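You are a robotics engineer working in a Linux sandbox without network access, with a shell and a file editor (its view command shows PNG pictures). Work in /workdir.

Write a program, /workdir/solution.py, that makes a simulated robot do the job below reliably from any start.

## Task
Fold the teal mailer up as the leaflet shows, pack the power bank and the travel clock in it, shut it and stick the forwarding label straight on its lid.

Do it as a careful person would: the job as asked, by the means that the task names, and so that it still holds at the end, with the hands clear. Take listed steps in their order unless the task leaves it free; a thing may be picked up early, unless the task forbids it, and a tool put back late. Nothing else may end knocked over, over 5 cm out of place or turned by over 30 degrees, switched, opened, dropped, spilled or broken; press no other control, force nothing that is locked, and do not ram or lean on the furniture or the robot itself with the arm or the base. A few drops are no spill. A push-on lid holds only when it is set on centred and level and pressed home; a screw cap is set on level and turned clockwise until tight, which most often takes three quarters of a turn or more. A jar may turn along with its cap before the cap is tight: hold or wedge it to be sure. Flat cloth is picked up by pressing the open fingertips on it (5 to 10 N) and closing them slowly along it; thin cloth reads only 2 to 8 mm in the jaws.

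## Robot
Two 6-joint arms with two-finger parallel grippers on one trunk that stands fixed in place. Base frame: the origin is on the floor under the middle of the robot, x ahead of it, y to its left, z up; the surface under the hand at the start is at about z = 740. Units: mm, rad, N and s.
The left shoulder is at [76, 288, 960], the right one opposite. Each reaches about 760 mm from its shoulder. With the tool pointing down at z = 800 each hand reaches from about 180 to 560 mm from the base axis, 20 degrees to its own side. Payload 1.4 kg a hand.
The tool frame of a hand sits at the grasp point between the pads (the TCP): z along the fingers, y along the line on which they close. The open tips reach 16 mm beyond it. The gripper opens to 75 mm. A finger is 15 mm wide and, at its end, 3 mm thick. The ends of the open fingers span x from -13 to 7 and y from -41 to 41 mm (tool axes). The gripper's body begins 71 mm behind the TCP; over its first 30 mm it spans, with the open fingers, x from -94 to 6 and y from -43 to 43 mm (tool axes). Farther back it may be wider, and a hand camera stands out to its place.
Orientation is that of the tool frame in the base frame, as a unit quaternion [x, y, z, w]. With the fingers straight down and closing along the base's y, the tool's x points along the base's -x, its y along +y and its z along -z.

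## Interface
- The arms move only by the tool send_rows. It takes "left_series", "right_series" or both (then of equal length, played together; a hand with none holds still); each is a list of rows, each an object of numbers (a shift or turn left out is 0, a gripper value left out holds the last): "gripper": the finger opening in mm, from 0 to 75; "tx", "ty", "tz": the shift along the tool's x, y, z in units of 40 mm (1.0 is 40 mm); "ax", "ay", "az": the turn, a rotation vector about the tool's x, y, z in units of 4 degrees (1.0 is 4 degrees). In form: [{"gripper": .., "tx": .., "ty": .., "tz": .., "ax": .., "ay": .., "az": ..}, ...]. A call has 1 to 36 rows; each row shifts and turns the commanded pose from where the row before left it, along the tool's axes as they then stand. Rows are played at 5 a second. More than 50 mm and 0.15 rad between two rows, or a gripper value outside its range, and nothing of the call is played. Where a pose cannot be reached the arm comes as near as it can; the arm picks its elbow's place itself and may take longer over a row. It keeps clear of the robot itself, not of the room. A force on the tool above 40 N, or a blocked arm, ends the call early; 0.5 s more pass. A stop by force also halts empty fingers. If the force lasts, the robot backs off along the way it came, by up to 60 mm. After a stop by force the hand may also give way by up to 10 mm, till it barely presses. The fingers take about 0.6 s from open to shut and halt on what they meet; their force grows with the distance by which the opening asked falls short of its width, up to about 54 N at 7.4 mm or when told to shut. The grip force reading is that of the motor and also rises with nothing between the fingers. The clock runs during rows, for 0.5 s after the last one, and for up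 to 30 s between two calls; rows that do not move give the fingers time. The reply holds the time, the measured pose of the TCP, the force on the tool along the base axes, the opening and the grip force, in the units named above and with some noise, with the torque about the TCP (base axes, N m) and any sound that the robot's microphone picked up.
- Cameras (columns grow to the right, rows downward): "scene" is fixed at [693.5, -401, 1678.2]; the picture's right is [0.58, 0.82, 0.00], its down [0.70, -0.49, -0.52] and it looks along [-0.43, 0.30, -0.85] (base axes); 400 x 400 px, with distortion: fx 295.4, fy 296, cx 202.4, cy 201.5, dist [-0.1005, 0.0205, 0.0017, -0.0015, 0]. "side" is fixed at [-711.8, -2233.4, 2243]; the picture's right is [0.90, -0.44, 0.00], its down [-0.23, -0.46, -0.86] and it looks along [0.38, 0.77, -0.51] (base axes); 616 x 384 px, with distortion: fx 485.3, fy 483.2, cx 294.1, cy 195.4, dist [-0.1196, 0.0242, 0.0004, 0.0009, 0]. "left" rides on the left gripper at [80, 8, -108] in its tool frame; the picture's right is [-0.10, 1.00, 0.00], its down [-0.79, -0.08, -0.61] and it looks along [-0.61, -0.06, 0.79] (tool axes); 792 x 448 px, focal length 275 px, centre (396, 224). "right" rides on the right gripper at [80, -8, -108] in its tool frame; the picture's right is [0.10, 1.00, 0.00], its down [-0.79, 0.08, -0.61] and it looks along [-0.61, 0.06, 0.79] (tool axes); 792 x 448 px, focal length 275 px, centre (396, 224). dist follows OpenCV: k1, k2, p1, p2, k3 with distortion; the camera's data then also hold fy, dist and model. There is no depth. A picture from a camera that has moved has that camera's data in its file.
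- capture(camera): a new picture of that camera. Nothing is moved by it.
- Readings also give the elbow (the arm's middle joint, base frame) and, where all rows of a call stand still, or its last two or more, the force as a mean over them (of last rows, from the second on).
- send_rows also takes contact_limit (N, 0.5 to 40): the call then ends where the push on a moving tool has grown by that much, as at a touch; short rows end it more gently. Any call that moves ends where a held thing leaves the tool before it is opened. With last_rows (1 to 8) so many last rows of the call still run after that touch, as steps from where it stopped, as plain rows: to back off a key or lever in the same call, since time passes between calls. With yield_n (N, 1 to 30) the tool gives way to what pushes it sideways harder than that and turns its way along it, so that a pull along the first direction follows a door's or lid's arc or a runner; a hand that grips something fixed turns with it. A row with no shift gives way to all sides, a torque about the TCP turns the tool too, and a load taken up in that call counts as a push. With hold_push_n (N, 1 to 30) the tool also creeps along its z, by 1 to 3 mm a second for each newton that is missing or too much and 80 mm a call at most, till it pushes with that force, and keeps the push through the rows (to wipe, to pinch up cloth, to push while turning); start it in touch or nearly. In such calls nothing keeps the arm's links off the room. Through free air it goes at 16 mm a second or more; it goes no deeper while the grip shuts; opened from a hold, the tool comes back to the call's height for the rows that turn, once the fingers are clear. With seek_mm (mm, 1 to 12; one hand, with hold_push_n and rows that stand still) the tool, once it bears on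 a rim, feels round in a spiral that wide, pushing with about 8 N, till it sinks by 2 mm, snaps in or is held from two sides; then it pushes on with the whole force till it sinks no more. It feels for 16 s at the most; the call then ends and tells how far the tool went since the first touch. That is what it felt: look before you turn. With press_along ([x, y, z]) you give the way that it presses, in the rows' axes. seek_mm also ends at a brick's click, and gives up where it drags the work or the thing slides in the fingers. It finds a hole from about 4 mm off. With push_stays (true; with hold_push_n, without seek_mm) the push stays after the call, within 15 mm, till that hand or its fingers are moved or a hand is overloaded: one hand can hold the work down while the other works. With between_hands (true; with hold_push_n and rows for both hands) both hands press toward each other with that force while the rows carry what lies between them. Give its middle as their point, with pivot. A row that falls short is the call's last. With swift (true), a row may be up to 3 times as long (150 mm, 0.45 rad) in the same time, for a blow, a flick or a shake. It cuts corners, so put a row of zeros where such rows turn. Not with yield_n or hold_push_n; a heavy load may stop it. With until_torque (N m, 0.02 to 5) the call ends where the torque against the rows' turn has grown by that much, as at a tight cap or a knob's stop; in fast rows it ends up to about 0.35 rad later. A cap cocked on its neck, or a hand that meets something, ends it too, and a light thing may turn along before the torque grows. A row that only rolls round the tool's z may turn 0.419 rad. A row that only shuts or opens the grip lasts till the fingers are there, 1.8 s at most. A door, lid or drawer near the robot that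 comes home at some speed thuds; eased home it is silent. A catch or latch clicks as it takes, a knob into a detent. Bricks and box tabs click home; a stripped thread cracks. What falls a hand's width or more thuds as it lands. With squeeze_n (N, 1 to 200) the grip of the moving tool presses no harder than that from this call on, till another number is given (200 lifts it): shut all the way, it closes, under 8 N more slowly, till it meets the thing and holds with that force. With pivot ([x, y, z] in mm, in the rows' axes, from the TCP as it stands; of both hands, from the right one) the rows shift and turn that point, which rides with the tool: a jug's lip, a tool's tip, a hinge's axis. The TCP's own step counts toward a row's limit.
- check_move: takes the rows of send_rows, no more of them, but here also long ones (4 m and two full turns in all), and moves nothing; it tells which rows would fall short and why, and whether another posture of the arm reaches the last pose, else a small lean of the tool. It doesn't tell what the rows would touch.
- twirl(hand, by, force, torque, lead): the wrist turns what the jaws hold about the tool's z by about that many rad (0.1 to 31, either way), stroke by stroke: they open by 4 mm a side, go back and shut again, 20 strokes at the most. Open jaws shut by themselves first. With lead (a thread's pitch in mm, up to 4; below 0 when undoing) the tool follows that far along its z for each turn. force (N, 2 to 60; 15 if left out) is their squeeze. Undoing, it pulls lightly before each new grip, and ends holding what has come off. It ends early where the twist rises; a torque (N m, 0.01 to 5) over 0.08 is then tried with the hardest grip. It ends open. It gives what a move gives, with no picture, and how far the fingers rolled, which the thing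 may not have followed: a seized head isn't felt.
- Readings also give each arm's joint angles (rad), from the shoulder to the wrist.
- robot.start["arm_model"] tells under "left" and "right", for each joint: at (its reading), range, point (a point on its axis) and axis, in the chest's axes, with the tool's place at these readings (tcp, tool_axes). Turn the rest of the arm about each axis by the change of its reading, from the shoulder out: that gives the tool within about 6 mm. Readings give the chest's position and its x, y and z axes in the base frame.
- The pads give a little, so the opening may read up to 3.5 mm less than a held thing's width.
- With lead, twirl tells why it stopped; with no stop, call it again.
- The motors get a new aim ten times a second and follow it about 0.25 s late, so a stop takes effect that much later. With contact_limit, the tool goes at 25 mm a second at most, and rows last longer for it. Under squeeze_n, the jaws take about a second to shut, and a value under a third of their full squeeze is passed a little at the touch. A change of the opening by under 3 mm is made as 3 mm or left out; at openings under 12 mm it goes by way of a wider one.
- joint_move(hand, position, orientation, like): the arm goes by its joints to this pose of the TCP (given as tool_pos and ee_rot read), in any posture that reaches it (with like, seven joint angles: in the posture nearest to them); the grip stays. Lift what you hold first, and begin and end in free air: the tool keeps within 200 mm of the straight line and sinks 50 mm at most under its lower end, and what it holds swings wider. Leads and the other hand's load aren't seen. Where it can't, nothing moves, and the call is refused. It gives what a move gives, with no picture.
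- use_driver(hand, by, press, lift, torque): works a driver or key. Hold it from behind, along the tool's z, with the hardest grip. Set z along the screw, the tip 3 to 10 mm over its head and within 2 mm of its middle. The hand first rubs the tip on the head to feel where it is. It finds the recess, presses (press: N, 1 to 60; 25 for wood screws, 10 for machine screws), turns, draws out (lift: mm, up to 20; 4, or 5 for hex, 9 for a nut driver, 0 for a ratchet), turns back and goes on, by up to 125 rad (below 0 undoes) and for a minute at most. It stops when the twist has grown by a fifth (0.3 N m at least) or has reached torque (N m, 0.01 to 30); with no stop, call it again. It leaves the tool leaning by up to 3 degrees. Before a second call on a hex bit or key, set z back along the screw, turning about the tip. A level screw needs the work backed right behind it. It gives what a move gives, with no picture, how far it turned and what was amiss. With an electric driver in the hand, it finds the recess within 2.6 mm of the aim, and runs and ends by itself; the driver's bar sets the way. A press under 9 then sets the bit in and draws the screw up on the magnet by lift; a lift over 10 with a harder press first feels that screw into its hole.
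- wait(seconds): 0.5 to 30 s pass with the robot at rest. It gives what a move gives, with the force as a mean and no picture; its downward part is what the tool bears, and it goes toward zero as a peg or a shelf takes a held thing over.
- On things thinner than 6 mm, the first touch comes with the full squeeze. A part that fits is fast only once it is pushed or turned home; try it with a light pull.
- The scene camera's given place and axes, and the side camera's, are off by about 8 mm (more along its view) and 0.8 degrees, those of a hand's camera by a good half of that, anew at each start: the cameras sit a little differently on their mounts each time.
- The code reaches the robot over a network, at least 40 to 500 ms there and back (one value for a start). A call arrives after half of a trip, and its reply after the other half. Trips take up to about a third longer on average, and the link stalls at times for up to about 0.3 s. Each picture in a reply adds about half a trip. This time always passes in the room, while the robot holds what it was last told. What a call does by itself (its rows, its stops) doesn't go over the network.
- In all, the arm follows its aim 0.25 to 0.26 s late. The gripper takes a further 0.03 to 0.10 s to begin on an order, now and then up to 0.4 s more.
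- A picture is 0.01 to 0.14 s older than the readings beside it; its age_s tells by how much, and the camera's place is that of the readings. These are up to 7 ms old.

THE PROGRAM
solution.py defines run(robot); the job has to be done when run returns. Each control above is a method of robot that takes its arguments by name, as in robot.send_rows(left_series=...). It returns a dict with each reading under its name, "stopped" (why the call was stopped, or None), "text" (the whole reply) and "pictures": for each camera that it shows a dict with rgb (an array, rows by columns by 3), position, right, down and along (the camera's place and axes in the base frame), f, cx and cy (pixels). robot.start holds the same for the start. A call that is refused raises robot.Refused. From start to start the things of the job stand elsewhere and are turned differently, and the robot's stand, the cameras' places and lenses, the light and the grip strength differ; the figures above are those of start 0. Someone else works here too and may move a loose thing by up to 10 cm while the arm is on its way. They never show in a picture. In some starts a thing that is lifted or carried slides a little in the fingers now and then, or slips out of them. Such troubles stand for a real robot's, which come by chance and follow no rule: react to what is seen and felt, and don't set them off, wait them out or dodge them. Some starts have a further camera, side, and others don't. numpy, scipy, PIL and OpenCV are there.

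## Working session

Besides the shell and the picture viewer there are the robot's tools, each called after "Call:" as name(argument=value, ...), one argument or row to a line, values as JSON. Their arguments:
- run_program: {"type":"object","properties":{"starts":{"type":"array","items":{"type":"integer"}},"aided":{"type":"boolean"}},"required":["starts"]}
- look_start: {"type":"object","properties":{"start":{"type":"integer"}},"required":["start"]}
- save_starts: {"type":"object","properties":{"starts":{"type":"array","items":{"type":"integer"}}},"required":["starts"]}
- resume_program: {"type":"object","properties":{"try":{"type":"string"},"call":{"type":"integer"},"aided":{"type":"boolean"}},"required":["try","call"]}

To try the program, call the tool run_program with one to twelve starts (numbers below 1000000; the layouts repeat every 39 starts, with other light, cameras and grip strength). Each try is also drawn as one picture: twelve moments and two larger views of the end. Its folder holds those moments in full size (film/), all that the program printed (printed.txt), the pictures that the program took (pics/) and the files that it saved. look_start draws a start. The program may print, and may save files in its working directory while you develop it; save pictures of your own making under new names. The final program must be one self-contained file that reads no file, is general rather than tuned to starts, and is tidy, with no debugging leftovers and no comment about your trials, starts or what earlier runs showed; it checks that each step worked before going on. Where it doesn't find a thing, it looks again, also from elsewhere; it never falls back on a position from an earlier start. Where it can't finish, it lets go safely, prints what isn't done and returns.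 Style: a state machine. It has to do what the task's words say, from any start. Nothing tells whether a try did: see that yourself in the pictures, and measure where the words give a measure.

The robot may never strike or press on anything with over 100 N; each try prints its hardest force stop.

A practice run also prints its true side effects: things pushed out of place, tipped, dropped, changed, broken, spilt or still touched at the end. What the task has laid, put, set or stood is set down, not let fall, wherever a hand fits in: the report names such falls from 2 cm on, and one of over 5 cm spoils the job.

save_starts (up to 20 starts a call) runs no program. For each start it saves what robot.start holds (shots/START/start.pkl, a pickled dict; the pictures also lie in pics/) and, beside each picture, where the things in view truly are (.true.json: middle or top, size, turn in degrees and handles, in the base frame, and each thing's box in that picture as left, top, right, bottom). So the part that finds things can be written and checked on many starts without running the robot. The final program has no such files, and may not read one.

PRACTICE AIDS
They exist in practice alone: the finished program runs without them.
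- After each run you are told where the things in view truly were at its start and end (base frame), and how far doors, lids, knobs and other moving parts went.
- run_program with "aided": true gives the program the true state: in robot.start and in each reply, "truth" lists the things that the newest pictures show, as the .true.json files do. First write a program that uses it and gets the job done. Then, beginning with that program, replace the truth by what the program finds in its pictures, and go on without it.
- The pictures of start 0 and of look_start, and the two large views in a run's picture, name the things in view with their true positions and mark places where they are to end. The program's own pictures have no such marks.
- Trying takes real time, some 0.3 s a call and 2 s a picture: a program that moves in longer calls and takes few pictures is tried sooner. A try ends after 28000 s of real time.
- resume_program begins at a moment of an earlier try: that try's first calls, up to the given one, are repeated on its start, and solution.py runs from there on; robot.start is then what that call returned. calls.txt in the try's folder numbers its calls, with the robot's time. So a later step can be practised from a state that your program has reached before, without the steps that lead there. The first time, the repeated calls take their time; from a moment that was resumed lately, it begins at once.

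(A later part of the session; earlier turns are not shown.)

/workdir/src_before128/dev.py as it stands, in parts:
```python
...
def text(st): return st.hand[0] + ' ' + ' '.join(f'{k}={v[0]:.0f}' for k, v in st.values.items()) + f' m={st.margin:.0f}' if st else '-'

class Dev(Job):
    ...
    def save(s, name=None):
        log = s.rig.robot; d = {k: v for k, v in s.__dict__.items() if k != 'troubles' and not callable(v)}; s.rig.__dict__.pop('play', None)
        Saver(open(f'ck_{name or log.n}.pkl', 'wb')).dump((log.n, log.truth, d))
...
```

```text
truly, parts that move: teal mailer right front ear turns from 90 (shut) to 0 (open) degrees: -0 at the start, -52.9 to 165.7 on the way, 89.5 at the end; teal mailer left front ear turns from 90 (shut) to 0 (open) degrees: -0 at the start, -52.9 to 165.8 on the way, 89.5 at the end; teal mailer right outer wall turns from 90 (shut) to 0 (open) degrees: -0 at the start, -0 to 90.4 on the way, 89.6 at the end; teal mailer right wall top turns from 90 (shut) to 0 (open) degrees: -0 at the start, -0 to 99.5 on the way, 86.5 at the end; teal mailer right inner wall turns from 90 (shut) to 0 (open) degrees: 0 at the start, -0.1 to 104.3 on the way, 92.8 at the end; teal mailer left wall top turns from 90 (shut) to 0 (open) degrees: -0 at the start, -0.1 to 98.1 on the way, 81.8 at the end; teal mailer left inner wall turns from 90 (shut) to 0 (open) degrees: 0 at the start, 0 to 111 on the way, 97.5 at the end; teal mailer front wall turns from 90 (shut) to 0 (open) degrees: 0 at the start, 0 to 154.9 on the way, 89 at the end
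While raising a front ear: the power bank is out of reach.
While packing the power bank and the travel clock: the power bank is out of reach.
While packing the power bank and the travel clock: the power bank is out of reach.
While packing the power bank and the travel clock: the power bank is out of reach.
While packing the power bank and the travel clock: the power bank is out of reach.
While packing the power bank and the travel clock: the power bank is out of reach.
While packing the power bank and the travel clock: the power bank is out of reach.
While packing the power bank and the travel clock: the power bank is out of reach.
While packing the power bank and the travel clock: the power bank is out of reach.
While packing the power bank and the travel clock: the power bank is out of reach.
While packing the power bank and the travel clock: the power bank is out of reach.
While packing the power bank and the travel clock: the power bank is out of reach.
While packing the power bank and the travel clock: the power bank is out of reach.
While packing the power bank and the travel clock: the power bank is out of reach.
While packing the power bank and the travel clock: the power bank is out of reach.
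Not done: packing the power bank and the travel clock, folding the tuck flap, folding the wings, shutting the lid, peeling off the label, laying the label on the lid, pressing the label down, checking the parcel

start 226: the program ran to its end; ended at 1795 s after 784 calls; force stops 0; side effects: none; picture: runs/130_start226/film.png
truly, at the start (base frame, mm): teal mailer middle [352.0, -17.0, 741.0], turned -76.0 degrees; power bank middle [556.0, -159.0, 748.0], turned -26.0 degrees; teal mailer inside top [355.0, -16.0, 743.0], turned -76.0 degrees; travel clock middle [563.0, -282.0, 749.0], turned -51.0 degrees; forwarding label middle [521.0, 319.0, 815.0], turned -84.0 degrees; teal mailer left wall top middle [314.0, 133.0, 741.0], turned to -0.0 degrees (shut 90.0, open 0.0); teal mailer left outer wall middle [323.0, 99.0, 741.0], turned to -0.0 degrees (shut 90.0, open 0.0); teal mailer left inner wall middle [306.0, 166.0, 741.0], turned to 0.0 degrees (shut 90.0, open 0.0); teal mailer left front ear middle [241.0, 69.0, 741.0], turned to -0.0 degrees (shut 90.0, open 0.0); teal mailer left back ear middle [409.0, 111.0, 741.0], turned to 0.0 degrees (shut 90.0, open 0.0); teal mailer front wall middle [267.0, -38.0, 741.0], turned to 0.0 degrees (shut 90.0, open 0.0); teal mailer back wall middle [437.0, 4.0, 741.0], turned to -0.0 degrees (shut 90.0, open 0.0); teal mailer left lid wing middle [497.0, 122.0, 741.0], turned to 0.0 degrees (shut 90.0, open 0.0); teal mailer lid middle [521.0, 25.0, 741.0], turned to 0.0 degrees (shut 90.0, open 0.0); teal mailer right outer wall middle [381.0, -134.0, 741.0], turned to -0.0 degrees (shut 90.0, open 0.0); teal mailer right front ear middle [294.0, -145.0, 741.0], turned to -0.0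 degrees (shut 90.0, open 0.0)
truly, at the end (base frame, mm): teal mailer middle [432.0, 14.0, 741.0], turned -131.0 degrees; power bank middle [460.0, 31.0, 751.0], turned -131.0 degrees; teal mailer inside top [435.0, 11.0, 743.0], turned -131.0 degrees; travel clock middle [420.0, -19.0, 752.0], turned -131.0 degrees; forwarding label middle [421.0, -1.0, 804.0], turned -132.0 degrees; teal mailer right wall top middle [376.0, -50.0, 805.0], turned to 85.1 degrees (shut 90.0, open 0.0); teal mailer right back ear middle [399.0, -71.0, 771.0], turned to 89.5 degrees (shut 90.0, open 0.0); teal mailer right outer wall middle [373.0, -53.0, 773.0], turned to 89.6 degrees (shut 90.0, open 0.0); teal mailer right inner wall middle [378.0, -47.0, 774.0], turned to 94.2 degrees (shut 90.0, open 0.0); teal mailer right lid wing middle [382.0, -45.0, 779.0], turned to 89.1 degrees (shut 90.0, open 0.0); teal mailer front wall middle [389.0, 51.0, 773.0], turned to 89.3 degrees (shut 90.0, open 0.0); label feeder middle [561.0, 325.0, 777.0], turned -84.0 degrees; teal mailer tuck flap middle [391.0, 49.0, 772.0], turned to 88.2 degrees (shut 90.0, open 0.0); teal mailer right front ear middle [352.0, -29.0, 772.0], turned to 89.5 degrees (shut 90.0, open 0.0); teal mailer left front ear middle [464.0, 99.0, 772.0], turned to 89.5 degrees (shut 90.0, open 0.0); teal mailer left wall top middle [488.0, 78.0, 805.0], turned to 86.3 degrees (shut 90.0, open 0.0)
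truly, parts that move: teal mailer left wall top turns from 90 (shut) to 0 (open) degrees: -0 at the start, -0.1 to 99.5 on the way, 86.3 at the end; teal mailer left outer wall turns from 90 (shut) to 0 (open) degrees: -0 at the start, -0.1 to 90.4 on the way, 89.6 at the end; teal mailer left inner wall turns from 90 (shut) to 0 (open) degrees: 0 at the start, -0.1 to 111.8 on the way, 93.1 at the end; teal mailer left front ear turns from 90 (shut) to 0 (open) degrees: -0 at the start, -57 to 165.1 on the way, 89.5 at the end; teal mailer left back ear turns from 90 (shut) to 0 (open) degrees: 0 at the start, -28.5 to 158.2 on the way, 89.5 at the end; teal mailer front wall turns from 90 (shut) to 0 (open) degrees: 0 at the start, 0 to 156.1 on the way, 89.3 at the end; teal mailer back wall turns from 90 (shut) to 0 (open) degrees: -0 at the start, -3.6 to 148.4 on the way, 91 at the end; teal mailer left lid wing turns from 90 (shut) to 0 (open) degrees: 0 at the start, 0 to 168.3 on the way, 90.5 at the end

start 227: the program ran to its end; ended at 2059 s after 823 calls; force stops 0; side effects: none; picture: runs/130_start227/film.png
truly, at the start (base frame, mm): teal mailer middle [332.0, 161.0, 741.0], turned -120.0 degrees; power bank middle [474.0, -108.0, 748.0], turned 144.0 degrees; teal mailer inside top [336.0, 159.0, 743.0], turned -120.0 degrees; travel clock middle [330.0, -201.0, 749.0], turned 163.0 degrees; forwarding label middle [524.0, 448.0, 815.0], turned -112.0 degrees; teal mailer left front ear middle [311.0, 299.0, 741.0], turned to -0.0 degrees (shut 90.0, open 0.0); teal mailer front wall middle [256.0, 204.0, 741.0], turned to 0.0 degrees (shut 90.0, open 0.0); teal mailer left outer wall middle [391.0, 265.0, 741.0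], turned to -0.0 degrees (shut 90.0, open 0.0); teal mailer right inner wall middle [239.0, -4.0, 741.0], turned to -0.0 degrees (shut 90.0, open 0.0); teal mailer right wall top middle [256.0, 26.0, 741.0], turned to -0.0 degrees (shut 90.0, open 0.0); teal mailer left wall top middle [409.0, 295.0, 741.0], turned to -0.0 degrees (shut 90.0, open 0.0); teal mailer right outer wall middle [273.0, 56.0, 741.0], turned to -0.0 degrees (shut 90.0, open 0.0); teal mailer right back ear middle [353.0, 22.0, 741.0], turned to -0.0 degrees (shut 90.0, open 0.0); teal mailer left inner wall middle [425.0, 325.0, 741.0], turned to 0.0 degrees (shut 90.0, open 0.0); teal mailer left back ear middle [462.0, 214.0, 741.0], turned to 0.0 degrees (shut 90.0, open 0.0); teal mailer right front ear middle [203.0, 108.0, 741.0], turned to -0.0 degrees (shut 90.0, open 0.0)
truly, at the end (base frame, mm): teal mailer middle [422.0, 21.0, 741.0], turned -129.0 degrees; power bank middle [444.0, 40.0, 751.0], turned 50.0 degrees; teal mailer inside top [425.0, 18.0, 743.0], turned -129.0 degrees; travel clock middle [407.0, -14.0, 752.0], turned 50.0 degrees; forwarding label middle [411.0, 9.0, 804.0], turned -129.0 degrees; teal mailer right wall top middle [368.0, -45.0, 805.0], turned to 87.7 degrees (shut 90.0, open 0.0); teal mailer right back ear middle [392.0, -65.0, 771.0], turned to 89.5 degrees (shut 90.0, open 0.0); teal mailer right outer wall middle [366.0, -48.0, 773.0], turned to 89.6 degrees (shut 90.0, open 0.0); teal mailer right inner wall middle [370.0, -42.0, 774.0], turned to 91.6 degrees (shut 90.0, open 0.0); teal mailer right lid wing middle [374.0, -40.0, 779.0], turned to 90.2 degrees (shut 90.0, open 0.0); teal mailer right front ear middle [343.0, -25.0, 772.0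], turned to 89.5 degrees (shut 90.0, open 0.0); teal mailer front wall middle [377.0, 57.0, 773.0], turned to 89.3 degrees (shut 90.0, open 0.0); teal mailer tuck flap middle [380.0, 55.0, 772.0], turned to 88.3 degrees (shut 90.0, open 0.0); teal mailer left front ear middle [451.0, 107.0, 772.0], turned to 89.5 degrees (shut 90.0, open 0.0); teal mailer left wall top middle [475.0, 87.0, 805.0], turned to 88.1 degrees (shut 90.0, open 0.0); teal mailer left lid wing middle [471.0, 79.0, 779.0], turned to 91.1 degrees (shut 90.0, open 0.0)
truly, parts that move: teal mailer left front ear turns from 90 (shut) to 0 (open) degrees: -0 at the start, -50.6 to 172 on the way, 89.5 at the end; teal mailer front wall turns from 90 (shut) to 0 (open) degrees: 0 at the start, 0 to 154.2 on the way, 89.3 at the end; teal mailer left outer wall turns from 90 (shut) to 0 (open) degrees: -0 at the start, -0 to 90.4 on the way, 89.6 at the end; teal mailer right inner wall turns from 90 (shut) to 0 (open) degrees: -0 at the start, -0 to 111.2 on the way, 91.6 at the end; teal mailer right wall top turns from 90 (shut) to 0 (open) degrees: -0 at the start, -0.1 to 99.4 on the way, 87.7 at the end; teal mailer left wall top turns from 90 (shut) to 0 (open) degrees: -0 at the start, -0.2 to 99 on the way, 88.1 at the end; teal mailer right outer wall turns from 90 (shut) to 0 (open) degrees: -0 at the start, -0 to 90.4 on the way, 89.6 at the end; teal mailer right back ear turns from 90 (shut) to 0 (open) degrees: -0 at the start, -27.1 to 152.2 on the way, 89.5 at the end

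start 228: the program ran to its end; ended at 2099 s after 851 calls; force stops 0; side effects: none; picture: runs/130_start228/film.png
truly, at the start (base frame, mm): teal mailer middle [349.0, 77.0, 741.0], turned -118.0 degrees; power bank middle [413.0, -165.0, 748.0], turned -57.0 degrees; teal mailer inside top [352.0, 75.0, 743.0], turned -118.0 degrees; travel clock middle [278.0, -231.0, 749.0], turned -124.0 degrees; forwarding label middle [484.0, 396.0, 815.0], turned -89.0 degrees; teal mailer left front ear middle [324.0, 215.0, 741.0], turned to -0.0 degrees (shut 90.0, open 0.0); teal mailer right inner wall middle [260.0, -90.0, 741.0], turned to 0.0 degrees (shut 90.0, open 0.0); teal mailer right wall top middle [276.0, -60.0, 741.0], turned to -0.0 degrees (shut 90.0, open 0.0); teal mailer right back ear middle [373.0, -61.0, 741.0], turned to -0.0 degrees (shut 90.0, open 0.0); teal mailer left outer wall middle [405.0, 183.0, 741.0], turned to -0.0 degrees (shut 90.0, open 0.0); teal mailer right outer wall middle [292.0, -29.0, 741.0], turned to -0.0 degrees (shut 90.0, open 0.0); teal mailer left wall top middle [421.0, 214.0, 741.0], turned to -0.0 degrees (shut 90.0, open 0.0); teal mailer left inner wall middle [437.0, 244.0, 741.0], turned to 0.0 degrees (shut 90.0, open 0.0); teal mailer front wall middle [271.0, 118.0, 741.0], turned to 0.0 degrees (shut 90.0, open 0.0); teal mailer right lid wing middle [456.0, -94.0, 741.0], turned to 0.0 degrees (shut 90.0, open 0.0); teal mailer right front ear middle [220.0, 21.0, 741.0], turned to -0.0 degrees (shut 90.0, open 0.0)
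truly, at the end (base frame, mm): teal mailer middle [440.0, 3.0, 741.0], turned -120.0 degrees; power bank middle [462.0, 27.0, 751.0], turned -124.0 degrees; travel clock middle [432.0, -32.0, 752.0], turned -120.0 degrees; forwarding label middle [430.0, -9.0, 804.0], turned -119.0 degrees; teal mailer right wall top middle [397.0, -71.0, 805.0], turned to 82.4 degrees (shut 90.0, open 0.0); teal mailer right outer wall middle [396.0, -74.0, 773.0], turned to 89.6 degrees (shut 90.0, open 0.0); label feeder middle [529.0, 397.0, 777.0], turned -89.0 degrees; teal mailer right front ear middle [370.0, -55.0, 772.0], turned to 89.5 degrees (shut 90.0, open 0.0); teal mailer right inner wall middle [399.0, -68.0, 774.0], turned to 96.9 degrees (shut 90.0, open 0.0); teal mailer right lid wing middle [402.0, -65.0, 779.0], turned to 89.1 degrees (shut 90.0, open 0.0); teal mailer left front ear middle [455.0, 92.0, 772.0], turned to 89.5 degrees (shut 90.0, open 0.0); teal mailer left wall top middle [483.0, 76.0, 805.0], turned to 82.7 degrees (shut 90.0, open 0.0); teal mailer front wall middle [391.0, 31.0, 773.0], turned to 89.3 degrees (shut 90.0, open 0.0); teal mailer tuck flap middle [394.0, 30.0, 772.0], turned to 88.4 degrees (shut 90.0, open 0.0); teal mailer left outer wall middle [484.0, 79.0, 773.0], turned to 89.6 degrees (shut 90.0, open 0.0); teal mailer left inner wall middle [481.0, 73.0, 774.0], turned to 96.6 degrees (shut 90.0, open 0.0)
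truly, parts that move: teal mailer left front ear turns from 90 (shut) to 0 (open) degrees: -0 at the start, -51.5 to 167.1 on the way, 89.5 at the end; teal mailer right inner wall turns from 90 (shut) to 0 (open) degrees: 0 at the start, -0.1 to 111.1 on the way, 96.9 at the end; teal mailer right wall top turns from 90 (shut) to 0 (open) degrees: -0 at the start, -0.1 to 98.5 on the way, 82.4 at the end; teal mailer right back ear turns from 90 (shut) to 0 (open) degrees: -0 at the start, -28 to 160.4 on the way, 89.5 at the end; teal mailer left outer wall turns from 90 (shut) to 0 (open) degrees: -0 at the start, -0 to 90.4 on the way, 89.6 at the end; teal mailer right outer wall turns from 90 (shut) to 0 (open) degrees: -0 at the start, -0 to 90.4 on the way, 89.6 at the end; teal mailer left wall top turns from 90 (shut) to 0 (open) degrees: -0 at the start, -0.2 to 98.3 on the way, 82.7 at the end; teal mailer left inner wall turns from 90 (shut) to 0 (open) degrees: 0 at the start, 0 to 111.2 on the way, 96.6 at the end
While shutting the lid: something holds the right hand back.

start 229: the program ran to its end; ended at 1851 s after 867 calls; force stops 0; side effects: none; picture: runs/130_start229/film.png
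truly, at the start (base frame, mm): teal mailer middle [417.0, -26.0, 741.0], turned -120.0 degrees; power bank middle [588.0, -297.0, 748.0], turned -177.0 degrees; teal mailer inside top [420.0, -28.0, 743.0], turned -120.0 degrees; travel clock middle [507.0, -442.0, 749.0], turned -10.0 degrees; forwarding label middle [557.0, 295.0, 815.0], turned -127.0 degrees; teal mailer right wall top middle [340.0, -161.0, 741.0], turned to -0.0 degrees (shut 90.0, open 0.0); teal mailer right inner wall middle [323.0, -190.0, 741.0], turned to 0.0 degrees (shut 90.0, open 0.0); teal mailer right outer wall middle [357.0, -130.0, 741.0], turned to -0.0 degrees (shut 90.0, open 0.0); teal mailer right back ear middle [437.0, -165.0, 741.0], turned to -0.0 degrees (shut 90.0, open 0.0); teal mailer right front ear middle [287.0, -78.0, 741.0], turned to -0.0 degrees (shut 90.0, open 0.0); teal mailer right lid wing middle [519.0, -200.0, 741.0], turned to 0.0 degrees (shut 90.0, open 0.0); teal mailer back wall middle [493.0, -70.0, 741.0], turned to -0.0 degrees (shut 90.0, open 0.0); teal mailer front wall middle [341.0, 17.0, 741.0], turned to 0.0 degrees (shut 90.0, open 0.0); teal mailer left front ear middle [396.0, 112.0, 741.0], turned to -0.0 degrees (shut 90.0, open 0.0); teal mailer lid middle [568.0, -113.0, 741.0], turned to 0.0 degrees (shut 90.0, open 0.0); teal mailer left outer wall middle [477.0, 78.0, 741.0], turned to -0.0 degrees (shut 90.0, open 0.0)
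truly, at the end (base frame, mm): teal mailer middle [435.0, 10.0, 741.0], turned -131.0 degrees; power bank middle [461.0, 32.0, 751.0], turned -132.0 degrees; teal mailer inside top [438.0, 8.0, 743.0], turned -131.0 degrees; travel clock middle [419.0, -18.0, 752.0], turned 50.0 degrees; forwarding label middle [420.0, -3.0, 804.0], turned -131.0 degrees; teal mailer right wall top middle [379.0, -55.0, 805.0], turned to 81.8 degrees (shut 90.0, open 0.0); teal mailer right back ear middle [403.0, -75.0, 771.0], turned to 89.5 degrees (shut 90.0, open 0.0); teal mailer right outer wall middle [377.0, -57.0, 773.0], turned to 89.6 degrees (shut 90.0, open 0.0); teal mailer right inner wall middle [382.0, -52.0, 774.0], turned to 97.5 degrees (shut 90.0, open 0.0); teal mailer right lid wing middle [385.0, -49.0, 779.0], turned to 90.6 degrees (shut 90.0, open 0.0); teal mailer right front ear middle [355.0, -34.0, 772.0], turned to 89.5 degrees (shut 90.0, open 0.0); teal mailer front wall middle [391.0, 47.0, 773.0], turned to 89.3 degrees (shut 90.0, open 0.0); teal mailer tuck flap middle [394.0, 45.0, 772.0], turned to 88.2 degrees (shut 90.0, open 0.0); teal mailer left front ear middle [466.0, 95.0, 772.0], turned to 89.5 degrees (shut 90.0, open 0.0); teal mailer left wall top middle [490.0, 75.0, 805.0], turned to 83.3 degrees (shut 90.0, open 0.0); teal mailer left lid wing middle [486.0, 68.0, 779.0], turned to 89.1 degrees (shut 90.0, open 0.0)
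truly, parts that move: teal mailer right wall top turns from 90 (shut) to 0 (open) degrees: -0 at the start, -0 to 98.8 on the way, 81.8 at the end; teal mailer right inner wall turns from 90 (shut) to 0 (open) degrees: 0 at the start, -0.1 to 111.2 on the way, 97.5 at the end; teal mailer right outer wall turns from 90 (shut) to 0 (open) degrees: -0 at the start, -0.1 to 90.4 on the way, 89.6 at the end; teal mailer right back ear turns from 90 (shut) to 0 (open) degrees: -0 at the start, -27.9 to 158.8 on the way, 89.5 at the end; teal mailer right front ear turns from 90 (shut) to 0 (open) degrees: -0 at the start, -56.8 to 164.3 on the way, 89.5 at the end; teal mailer right lid wing turns from 90 (shut) to 0 (open) degrees: 0 at the start, 0 to 166.5 on the way, 90.6 at the end; teal mailer back wall turns from 90 (shut) to 0 (open) degrees: -0 at the start, -3.9 to 148.6 on the way, 91 at the end; teal mailer front wall turns from 90 (shut) to 0 (open) degrees: 0 at the start, 0 to 156 on the way, 89.3 at the end
While packing the power bank and the travel clock: the travel clock is not in the fingers.
While packing the power bank and the travel clock: the travel clock is not in the fingers.

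start 230: the program ran to its end; ended at 1871 s after 848 calls; force stops 0; side effects: none; picture: runs/130_start230/film.png
truly, at the start (base frame, mm): teal mailer middle [391.0, -80.0, 741.0], turned 40.0 degrees; power bank middle [301.0, -326.0, 748.0], turned 49.0 degrees; teal mailer inside top [389.0, -77.0, 743.0], turned 40.0 degrees; travel clock middle [493.0, -264.0, 749.0], turned -136.0 degrees; forwarding label middle [494.0, 319.0, 815.0], turned -63.0 degrees; teal mailer lid middle [278.0, 53.0, 741.0], turned to 0.0 degrees (shut 90.0, open 0.0); teal mailer left front ear middle [364.0, -217.0, 741.0], turned to -0.0 degrees (shut 90.0, open 0.0); teal mailer left wall top middle [274.0, -181.0, 741.0], turned to 0.0 degrees (shut 90.0, open 0.0); teal mailer left outer wall middle [300.0, -158.0, 741.0], turned to -0.0 degrees (shut 90.0, open 0.0); teal mailer left inner wall middle [247.0, -203.0, 741.0], turned to 0.0 degrees (shut 90.0, open 0.0); teal mailer tuck flap middle [225.0, 115.0, 741.0], turned to 0.0 degrees (shut 90.0, open 0.0); teal mailer left lid wing middle [202.0, -12.0, 741.0], turned to 0.0 degrees (shut 90.0, open 0.0); teal mailer back wall middle [334.0, -13.0, 741.0], turned to -0.0 degrees (shut 90.0, open 0.0); teal mailer right lid wing middle [354.0, 118.0, 741.0], turned to 0.0 degrees (shut 90.0, open 0.0); teal mailer left back ear middle [251.0, -86.0, 741.0], turned to 0.0 degrees (shut 90.0, open 0.0); teal mailer front wall middle [448.0, -147.0, 741.0], turned to 0.0 degrees (shut 90.0, open 0.0)
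truly, at the end (base frame, mm): teal mailer middle [432.0, 4.0, 741.0], turned -128.0 degrees; power bank middle [453.0, 22.0, 751.0], turned 51.0 degrees; teal mailer inside top [435.0, 2.0, 743.0], turned -128.0 degrees; travel clock middle [417.0, -30.0, 752.0], turned -128.0 degrees; forwarding label middle [422.0, -3.0, 804.0], turned -127.0 degrees; label feeder middle [512.0, 333.0, 777.0], turned -68.0 degrees; teal mailer right wall top middle [380.0, -63.0, 805.0], turned to 85.8 degrees (shut 90.0, open 0.0); teal mailer right outer wall middle [378.0, -66.0, 773.0], turned to 89.6 degrees (shut 90.0, open 0.0); teal mailer right back ear middle [405.0, -82.0, 771.0], turned to 89.5 degrees (shut 90.0, open 0.0); teal mailer right inner wall middle [382.0, -60.0, 774.0], turned to 93.5 degrees (shut 90.0, open 0.0); teal mailer right lid wing middle [386.0, -58.0, 779.0], turned to 89.1 degrees (shut 90.0, open 0.0); teal mailer right front ear middle [355.0, -44.0, 772.0], turned to 89.5 degrees (shut 90.0, open 0.0); teal mailer left front ear middle [459.0, 91.0, 772.0], turned to 89.5 degrees (shut 90.0, open 0.0); teal mailer front wall middle [387.0, 39.0, 773.0], turned to 89.4 degrees (shut 90.0, open 0.0); teal mailer tuck flap middle [390.0, 37.0, 772.0], turned to 88.1 degrees (shut 90.0, open 0.0); teal mailer left wall top middle [484.0, 72.0, 805.0], turned to 84.6 degrees (shut 90.0, open 0.0)
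truly, parts that move: teal mailer lid turns from 90 (shut) to 0 (open) degrees: 0 at the start, -13 to 91.4 on the way, 91.4 at the end; teal mailer left front ear turns from 90 (shut) to 0 (open) degrees: -0 at the start, -53 to 168.3 on the way, 89.5 at the end; teal mailer left wall top turns from 90 (shut) to 0 (open) degrees: 0 at the start, -0.2 to 98.8 on the way, 84.6 at the end; teal mailer left outer wall turns from 90 (shut) to 0 (open) degrees: -0 at the start, -0.2 to 90.4 on the way, 89.6 at the end; teal mailer left inner wall turns from 90 (shut) to 0 (open) degrees: 0 at the start, -0.1 to 111.4 on the way, 94.7 at the end; teal mailer tuck flap turns from 90 (shut) to 0 (open) degrees: 0 at the start, 0 to 123.8 on the way, 88.1 at the end; teal mailer left lid wing turns from 90 (shut) to 0 (open) degrees: 0 at the start, 0 to 168.4 on the way, 90.6 at the end; teal mailer back wall turns from 90 (shut) to 0 (open) degrees: -0 at the start, -4.6 to 148.4 on the way, 91 at the end

start 231: the program ran to its end; ended at 1753 s after 762 calls; force stops 0; side effects: none; picture: runs/130_start231/film.png
truly, at the start (base frame, mm): teal mailer middle [438.0, 11.0, 741.0], turned -87.0 degrees; power bank middle [653.0, -282.0, 748.0], turned 103.0 degrees; teal mailer inside top [442.0, 11.0, 743.0], turned -87.0 degrees; travel clock middle [426.0, -262.0, 749.0], turned 89.0 degrees; forwarding label middle [403.0, 357.0, 815.0], turned -72.0 degrees; teal mailer left front ear middle [346.0, 117.0, 741.0], turned to -0.0 degrees (shut 90.0, open 0.0); teal mailer front wall middle [350.0, 7.0, 741.0], turned to 0.0 degrees (shut 90.0, open 0.0); teal mailer right front ear middle [356.0, -103.0, 741.0], turned to -0.0 degrees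 (shut 90.0, open 0.0); teal mailer left outer wall middle [432.0, 131.0, 741.0], turned to -0.0 degrees (shut 90.0, open 0.0); teal mailer left wall top middle [430.0, 166.0, 741.0], turned to 0.0 degrees (shut 90.0, open 0.0); teal mailer left inner wall middle [429.0, 200.0, 741.0], turned to 0.0 degrees (shut 90.0, open 0.0); teal mailer right wall top middle [445.0, -144.0, 741.0], turned to 0.0 degrees (shut 90.0, open 0.0); teal mailer right inner wall middle [447.0, -178.0, 741.0], turned to 0.0 degrees (shut 90.0, open 0.0); teal mailer right outer wall middle [443.0, -109.0, 741.0], turned to -0.0 degrees (shut 90.0, open 0.0); teal mailer left back ear middle [519.0, 125.0, 741.0], turned to 0.0 degrees (shut 90.0, open 0.0); teal mailer back wall middle [526.0, 15.0, 741.0], turned to -0.0 degrees (shut 90.0, open 0.0)
truly, at the end (base frame, mm): teal mailer middle [435.0, 24.0, 741.0], turned -127.0 degrees; power bank middle [459.0, 48.0, 751.0], turned 49.0 degrees; teal mailer inside top [438.0, 21.0, 743.0], turned -127.0 degrees; travel clock middle [418.0, -5.0, 752.0], turned 52.0 degrees; forwarding label middle [425.0, 15.0, 804.0], turned -127.0 degrees; label feeder middle [445.0, 369.0, 777.0], turned -71.0 degrees; teal mailer right wall top middle [384.0, -44.0, 805.0], turned to 83.6 degrees (shut 90.0, open 0.0); teal mailer right back ear middle [408.0, -63.0, 771.0], turned to 89.5 degrees (shut 90.0, open 0.0); teal mailer right outer wall middle [381.0, -47.0, 773.0], turned to 89.6 degrees (shut 90.0, open 0.0); teal mailer right inner wall middle [386.0, -41.0, 774.0], turned to 95.7 degrees (shut 90.0, open 0.0); teal mailer right lid wing middle [389.0, -38.0, 779.0], turned to 89.1 degrees (shut 90.0, open 0.0); teal mailer right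 front ear middle [358.0, -25.0, 772.0], turned to 89.5 degrees (shut 90.0, open 0.0); teal mailer front wall middle [390.0, 58.0, 773.0], turned to 89.3 degrees (shut 90.0, open 0.0); teal mailer tuck flap middle [393.0, 56.0, 772.0], turned to 88.3 degrees (shut 90.0, open 0.0); teal mailer left front ear middle [462.0, 111.0, 772.0], turned to 89.5 degrees (shut 90.0, open 0.0); teal mailer left wall top middle [487.0, 91.0, 805.0], turned to 84.2 degrees (shut 90.0, open 0.0)
truly, parts that move: teal mailer left front ear turns from 90 (shut) to 0 (open) degrees: -0 at the start, -49.1 to 172 on the way, 89.5 at the end; teal mailer front wall turns from 90 (shut) to 0 (open) degrees: 0 at the start, 0 to 153.8 on the way, 89.3 at the end; teal mailer right front ear turns from 90 (shut) to 0 (open) degrees: -0 at the start, -49.2 to 165.7 on the way, 89.5 at the end; teal mailer left outer wall turns from 90 (shut) to 0 (open) degrees: -0 at the start, -0 to 90.4 on the way, 89.6 at the end; teal mailer left wall top turns from 90 (shut) to 0 (open) degrees: 0 at the start, -0.1 to 98.5 on the way, 84.2 at the end; teal mailer left inner wall turns from 90 (shut) to 0 (open) degrees: 0 at the start, 0 to 110.6 on the way, 95.1 at the end; teal mailer right wall top turns from 90 (shut) to 0 (open) degrees: 0 at the start, 0 to 99.5 on the way, 83.6 at the end; teal mailer right inner wall turns from 90 (shut) to 0 (open) degrees: 0 at the start, -0.1 to 106.5 on the way, 95.7 at the end

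start 232: the program ran to its end; ended at 1819 s after 810 calls; force stops 0; side effects: none; picture: runs/130_start232/film.png
truly, at the start (base frame, mm): teal mailer middle [377.0, 9.0, 741.0], turned -84.0 degrees; power bank middle [685.0, -129.0, 748.0], turned -148.0 degrees; teal mailer inside top [381.0, 9.0, 743.0], turned -84.0 degrees; travel clock middle [367.0, -344.0, 749.0], turned -83.0 degrees; forwarding label middle [504.0, 278.0, 815.0], turned -104.0 degrees; teal mailer left wall top middle [361.0, 163.0, 741.0], turned to -0.0 degrees (shut 90.0, open 0.0); teal mailer left outer wall middle [365.0, 128.0, 741.0], turned to -0.0 degrees (shut 90.0, open 0.0); teal mailer left inner wall middle [358.0, 197.0, 741.0], turned to 0.0 degrees (shut 90.0, open 0.0); teal mailer right inner wall middle [396.0, -180.0, 741.0], turned to 0.0 degrees (shut 90.0, open 0.0); teal mailer right wall top middle [392.0, -146.0, 741.0], turned to -0.0 degrees (shut 90.0, open 0.0); teal mailer right outer wall middle [389.0, -111.0, 741.0], turned to -0.0 degrees (shut 90.0, open 0.0); teal mailer right front ear middle [301.0, -110.0, 741.0], turned to -0.0 degrees (shut 90.0, open 0.0); teal mailer left front ear middle [279.0, 109.0, 741.0], turned to -0.0 degrees (shut 90.0, open 0.0); teal mailer left back ear middle [452.0, 127.0, 741.0], turned to 0.0 degrees (shut 90.0, open 0.0); teal mailer right back ear middle [474.0, -92.0, 741.0], turned to -0.0 degrees (shut 90.0, open 0.0); teal mailer front wall middle [289.0, 0.0, 741.0], turned to 0.0 degrees (shut 90.0, open 0.0)
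truly, at the end (base frame, mm): teal mailer middle [417.0, -5.0, 741.0], turned -130.0 degrees; power bank middle [440.0, 21.0, 751.0], turned -129.0 degrees; travel clock middle [406.0, -40.0, 752.0], turned -142.0 degrees; forwarding label middle [402.0, -16.0, 804.0], turned -132.0 degrees; teal mailer right wall top middle [363.0, -70.0, 805.0], turned to 85.7 degrees (shut 90.0, open 0.0); teal mailer right outer wall middle [360.0, -73.0, 773.0], turned to 89.6 degrees (shut 90.0, open 0.0); teal mailer right lid wing middle [369.0, -64.0, 779.0], turned to 90.5 degrees (shut 90.0, open 0.0); label feeder middle [529.0, 275.0, 777.0], turned -102.0 degrees; teal mailer lid middle [418.0, -5.0, 802.0], turned to 91.4 degrees (shut 90.0, open 0.0); teal mailer back wall middle [460.0, -41.0, 773.0], turned to 91.0 degrees (shut 90.0, open 0.0); teal mailer left front ear middle [447.0, 81.0, 772.0], turned to 89.5 degrees (shut 90.0, open 0.0); teal mailer front wall middle [374.0, 32.0, 773.0], turned to 89.4 degrees (shut 90.0, open 0.0); teal mailer tuck flap middle [376.0, 30.0, 772.0], turned to 88.2 degrees (shut 90.0, open 0.0); teal mailer left wall top middle [472.0, 61.0, 805.0], turned to 87.6 degrees (shut 90.0, open 0.0); teal mailer left outer wall middle [474.0, 63.0, 773.0], turned to 89.6 degrees (shut 90.0, open 0.0); teal mailer left lid wing middle [467.0, 53.0, 779.0], turned to 90.2 degrees (shut 90.0, open 0.0)
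truly, parts that move: teal mailer left wall top turns from 90 (shut) to 0 (open) degrees: -0 at the start, -0.2 to 99.3 on the way, 87.6 at the end; teal mailer left outer wall turns from 90 (shut) to 0 (open) degrees: -0 at the start, -0 to 90.4 on the way, 89.6 at the end; teal mailer left inner wall turns from 90 (shut) to 0 (open) degrees: 0 at the start, 0 to 109.5 on the way, 91.7 at the end; teal mailer right inner wall turns from 90 (shut) to 0 (open) degrees: 0 at the start, 0 to 111 on the way, 93.6 at the end; teal mailer right wall top turns from 90 (shut) to 0 (open) degrees: -0 at the start, -0.2 to 99.5 on the way, 85.7 at the end; teal mailer right outer wall turns from 90 (shut) to 0 (open) degrees: -0 at the start, -0 to 90.4 on the way, 89.6 at the end; teal mailer right front ear turns from 90 (shut) to 0 (open) degrees: -0 at the start, -51.6 to 168.1 on the way, 89.5 at the end; teal mailer left front ear turns from 90 (shut) to 0 (open) degrees: -0 at the start, -51.6 to 164.6 on the way, 89.5 at the end
While raising the front wall: the travel clock is not in the fingers.

start 233: the program ran to its end; ended at 1825 s after 795 calls; force stops 0; side effects: none; picture: runs/130_start233/film.png
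truly, at the start (base frame, mm): teal mailer middle [387.0, 95.0, 741.0], turned -94.0 degrees; power bank middle [583.0, -214.0, 748.0], turned 152.0 degrees; teal mailer inside top [391.0, 95.0, 743.0], turned -94.0 degrees; travel clock middle [637.0, -88.0, 749.0], turned -104.0 degrees; forwarding label middle [617.0, 310.0, 815.0], turned -62.0 degrees; teal mailer left front ear middle [307.0, 210.0, 741.0], turned to -0.0 degrees (shut 90.0, open 0.0); teal mailer left outer wall middle [394.0, 215.0, 741.0], turned to -0.0 degrees (shut 90.0, open 0.0); teal mailer right inner wall middle [375.0, -94.0, 741.0], turned to 0.0 degrees (shut 90.0, open 0.0); teal mailer left wall top middle [396.0, 250.0, 741.0], turned to 0.0 degrees (shut 90.0, open 0.0); teal mailer right wall top middle [377.0, -59.0, 741.0], turned to -0.0 degrees (shut 90.0, open 0.0); teal mailer front wall middle [299.0, 101.0, 741.0], turned to 0.0 degrees (shut 90.0, open 0.0); teal mailer left inner wall middle [399.0, 284.0, 741.0], turned to 0.0 degrees (shut 90.0, open 0.0); teal mailer right front ear middle [293.0, -9.0, 741.0], turned to -0.0 degrees (shut 90.0, open 0.0); teal mailer right outer wall middle [379.0, -25.0, 741.0], turned to -0.0 degrees (shut 90.0, open 0.0); teal mailer left back ear middle [480.0, 200.0, 741.0], turned to 0.0 degrees (shut 90.0, open 0.0); teal mailer back wall middle [475.0, 90.0, 741.0], turned to -0.0 degrees (shut 90.0, open 0.0)
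truly, at the end (base frame, mm): teal mailer middle [447.0, 30.0, 741.0], turned -128.0 degrees; power bank middle [471.0, 49.0, 751.0], turned 51.0 degrees; travel clock middle [433.0, 1.0, 752.0], turned -129.0 degrees; forwarding label middle [436.0, 19.0, 804.0], turned -129.0 degrees; teal mailer right wall top middle [394.0, -37.0, 805.0], turned to 82.6 degrees (shut 90.0, open 0.0); teal mailer right outer wall middle [392.0, -39.0, 773.0], turned to 89.6 degrees (shut 90.0, open 0.0); teal mailer right lid wing middle [400.0, -31.0, 779.0], turned to 90.5 degrees (shut 90.0, open 0.0); teal mailer right front ear middle [369.0, -17.0, 772.0], turned to 89.5 degrees (shut 90.0, open 0.0); teal mailer front wall middle [403.0, 65.0, 773.0], turned to 89.4 degrees (shut 90.0, open 0.0); teal mailer tuck flap middle [405.0, 63.0, 772.0], turned to 88.2 degrees (shut 90.0, open 0.0); teal mailer left front ear middle [475.0, 116.0, 772.0], turned to 89.5 degrees (shut 90.0, open 0.0); teal mailer left wall top middle [500.0, 97.0, 805.0], turned to 82.8 degrees (shut 90.0, open 0.0); teal mailer left lid wing middle [496.0, 89.0, 779.0], turned to 90.6 degrees (shut 90.0, open 0.0); teal mailer left inner wall middle [498.0, 94.0, 774.0], turned to 96.5 degrees (shut 90.0, open 0.0); teal mailer left outer wall middle [502.0, 99.0, 773.0], turned to 89.6 degrees (shut 90.0, open 0.0); teal mailer lid middle [448.0, 30.0, 802.0], turned to 91.4 degrees (shut 90.0, open 0.0)
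truly, parts that move: teal mailer left front ear turns from 90 (shut) to 0 (open) degrees: -0 at the start, -37.2 to 172 on the way, 89.5 at the end; teal mailer left outer wall turns from 90 (shut) to 0 (open) degrees: -0 at the start, -0 to 90.5 on the way, 89.6 at the end; teal mailer right inner wall turns from 90 (shut) to 0 (open) degrees: 0 at the start, 0 to 108.1 on the way, 96.7 at the end; teal mailer left wall top turns from 90 (shut) to 0 (open) degrees: 0 at the start, -0.2 to 98.2 on the way, 82.8 at the end; teal mailer right wall top turns from 90 (shut) to 0 (open) degrees: -0 at the start, -0.1 to 98.6 on the way, 82.6 at the end; teal mailer front wall turns from 90 (shut) to 0 (open) degrees: 0 at the start, 0 to 150.6 on the way, 89.4 at the end; teal mailer left inner wall turns from 90 (shut) to 0 (open) degrees: 0 at the start, 0 to 111.7 on the way, 96.5 at the end; teal mailer right front ear turns from 90 (shut) to 0 (open) degrees: -0 at the start, -36.9 to 165.8 on the way, 89.5 at the end
```

```bash
cd /workdir && md5sum solution.py runs/128_start200/solution.py runs/130_start233/solution.py && python3 - <<'E'
from PIL import Image, ImageDraw
import glob
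W=Image.new('RGB',(4*400,3*330))
for i,s in enumerate([222]+list(range(224,234))):
    f=sorted(glob.glob(f'runs/130_start{s}/film/11_*.png'))[0]
    im=Image.open(f).convert('RGB').crop((120+70,120,120+360,359)).resize((400,330),Image.LANCZOS)
    ImageDraw.Draw(im).text((4,4),str(s),fill=(255,255,0))
    W.paste(im,(i%4*400,i//4*330))
W.save('tmp/ends130.png')
E
cat runs/1{28,29,30}_start*/printed.txt | sed 's/^While [^:]*: //' | cut -c1-70 | sort | uniq -c; grep -l "not in the fingers" runs/1{28,29,30}_start*/printed.txt
```

```text
2db790f2088a832f51324e194cfeaf11  solution.py
2db790f2088a832f51324e194cfeaf11  runs/128_start200/solution.py
2db790f2088a832f51324e194cfeaf11  runs/130_start233/solution.py
      1 Not done: packing the power bank and the travel clock, folding the tuc
      1 a move ended early: stopped in row 2 (right hand): the arm was blocked
      1 a move ended early: stopped in row 3 (right hand): the arm was blocked
      1 no camera can get a view.
      1 something holds the right hand back.
      1 the forwarding label was not found.
      1 the mailer has moved.
      3 the power bank is not in the fingers.
     15 the power bank is out of reach.
      1 the right arm cannot reach that far.
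      1 the tabs did not click home.
      4 the travel clock is not in the fingers.
runs/128_start209/printed.txt
runs/130_start222/printed.txt
runs/130_start224/printed.txt
runs/130_start229/printed.txt
runs/130_start232/printed.txt
```

View /workdir/runs/130_start225/film.png

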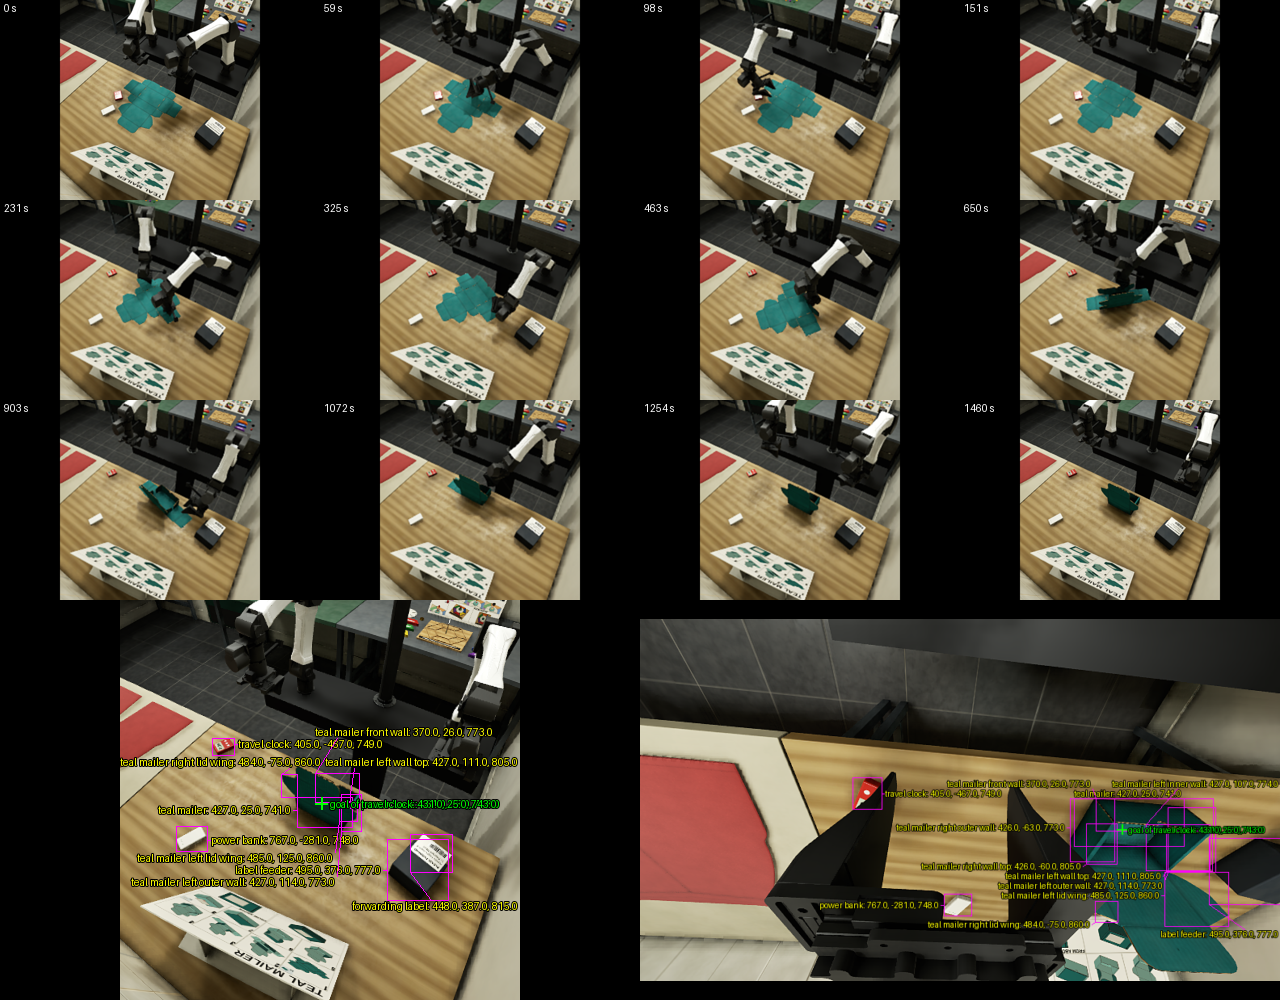

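View /workdir/tmp/ends130.png

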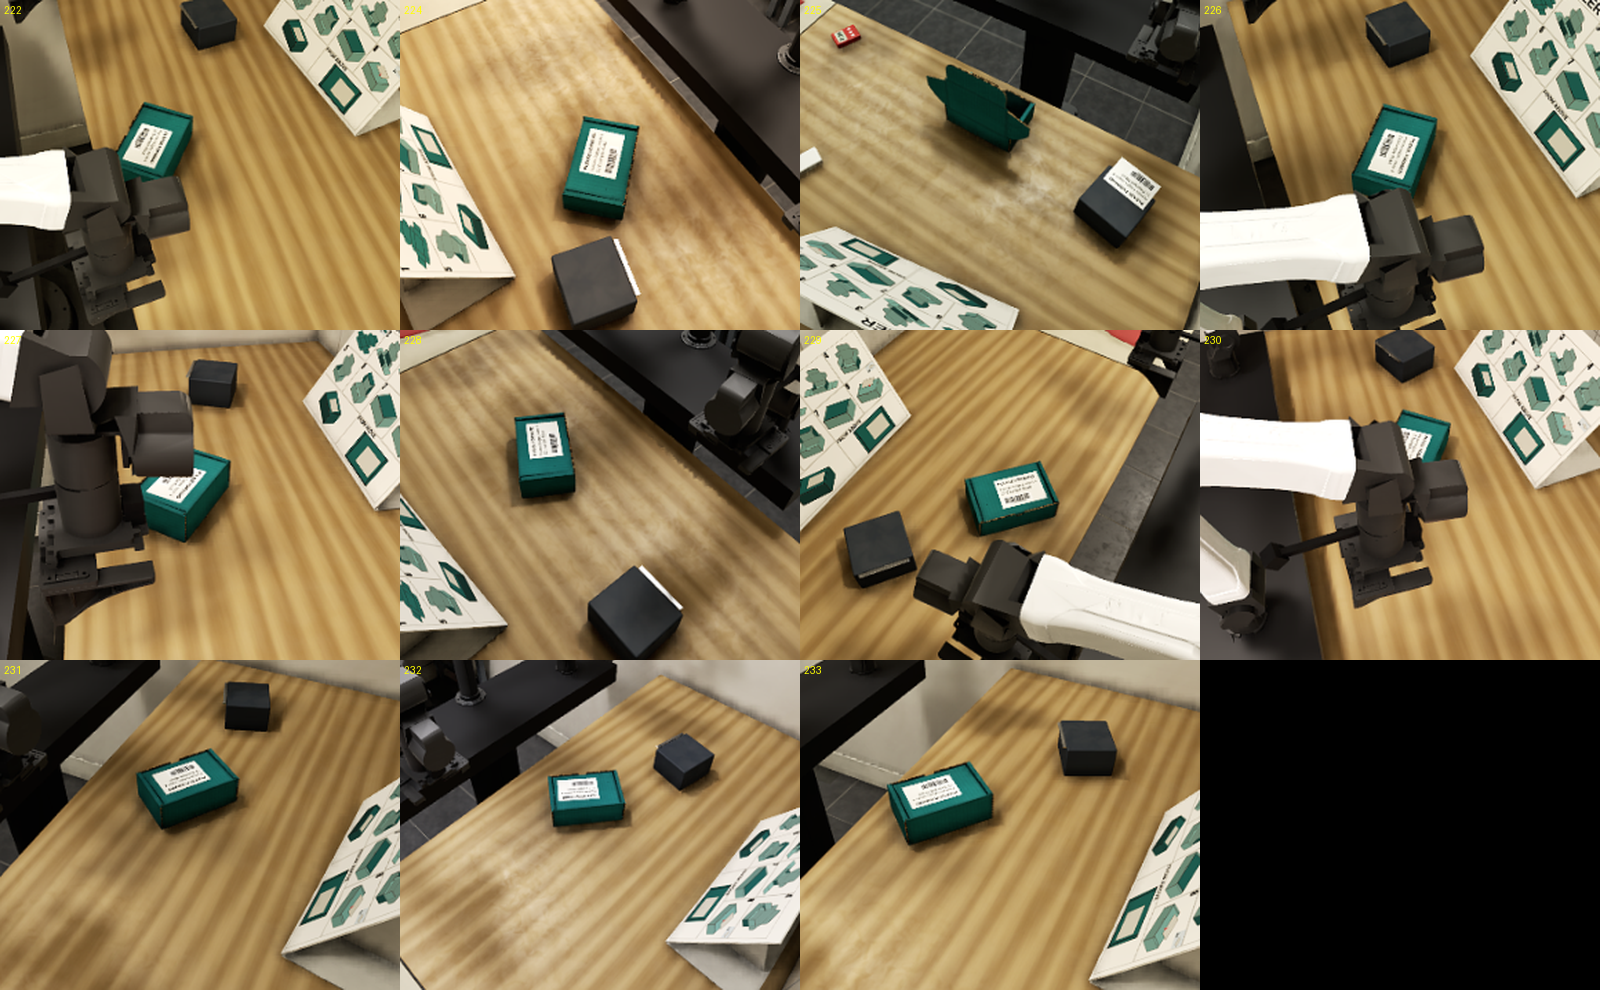

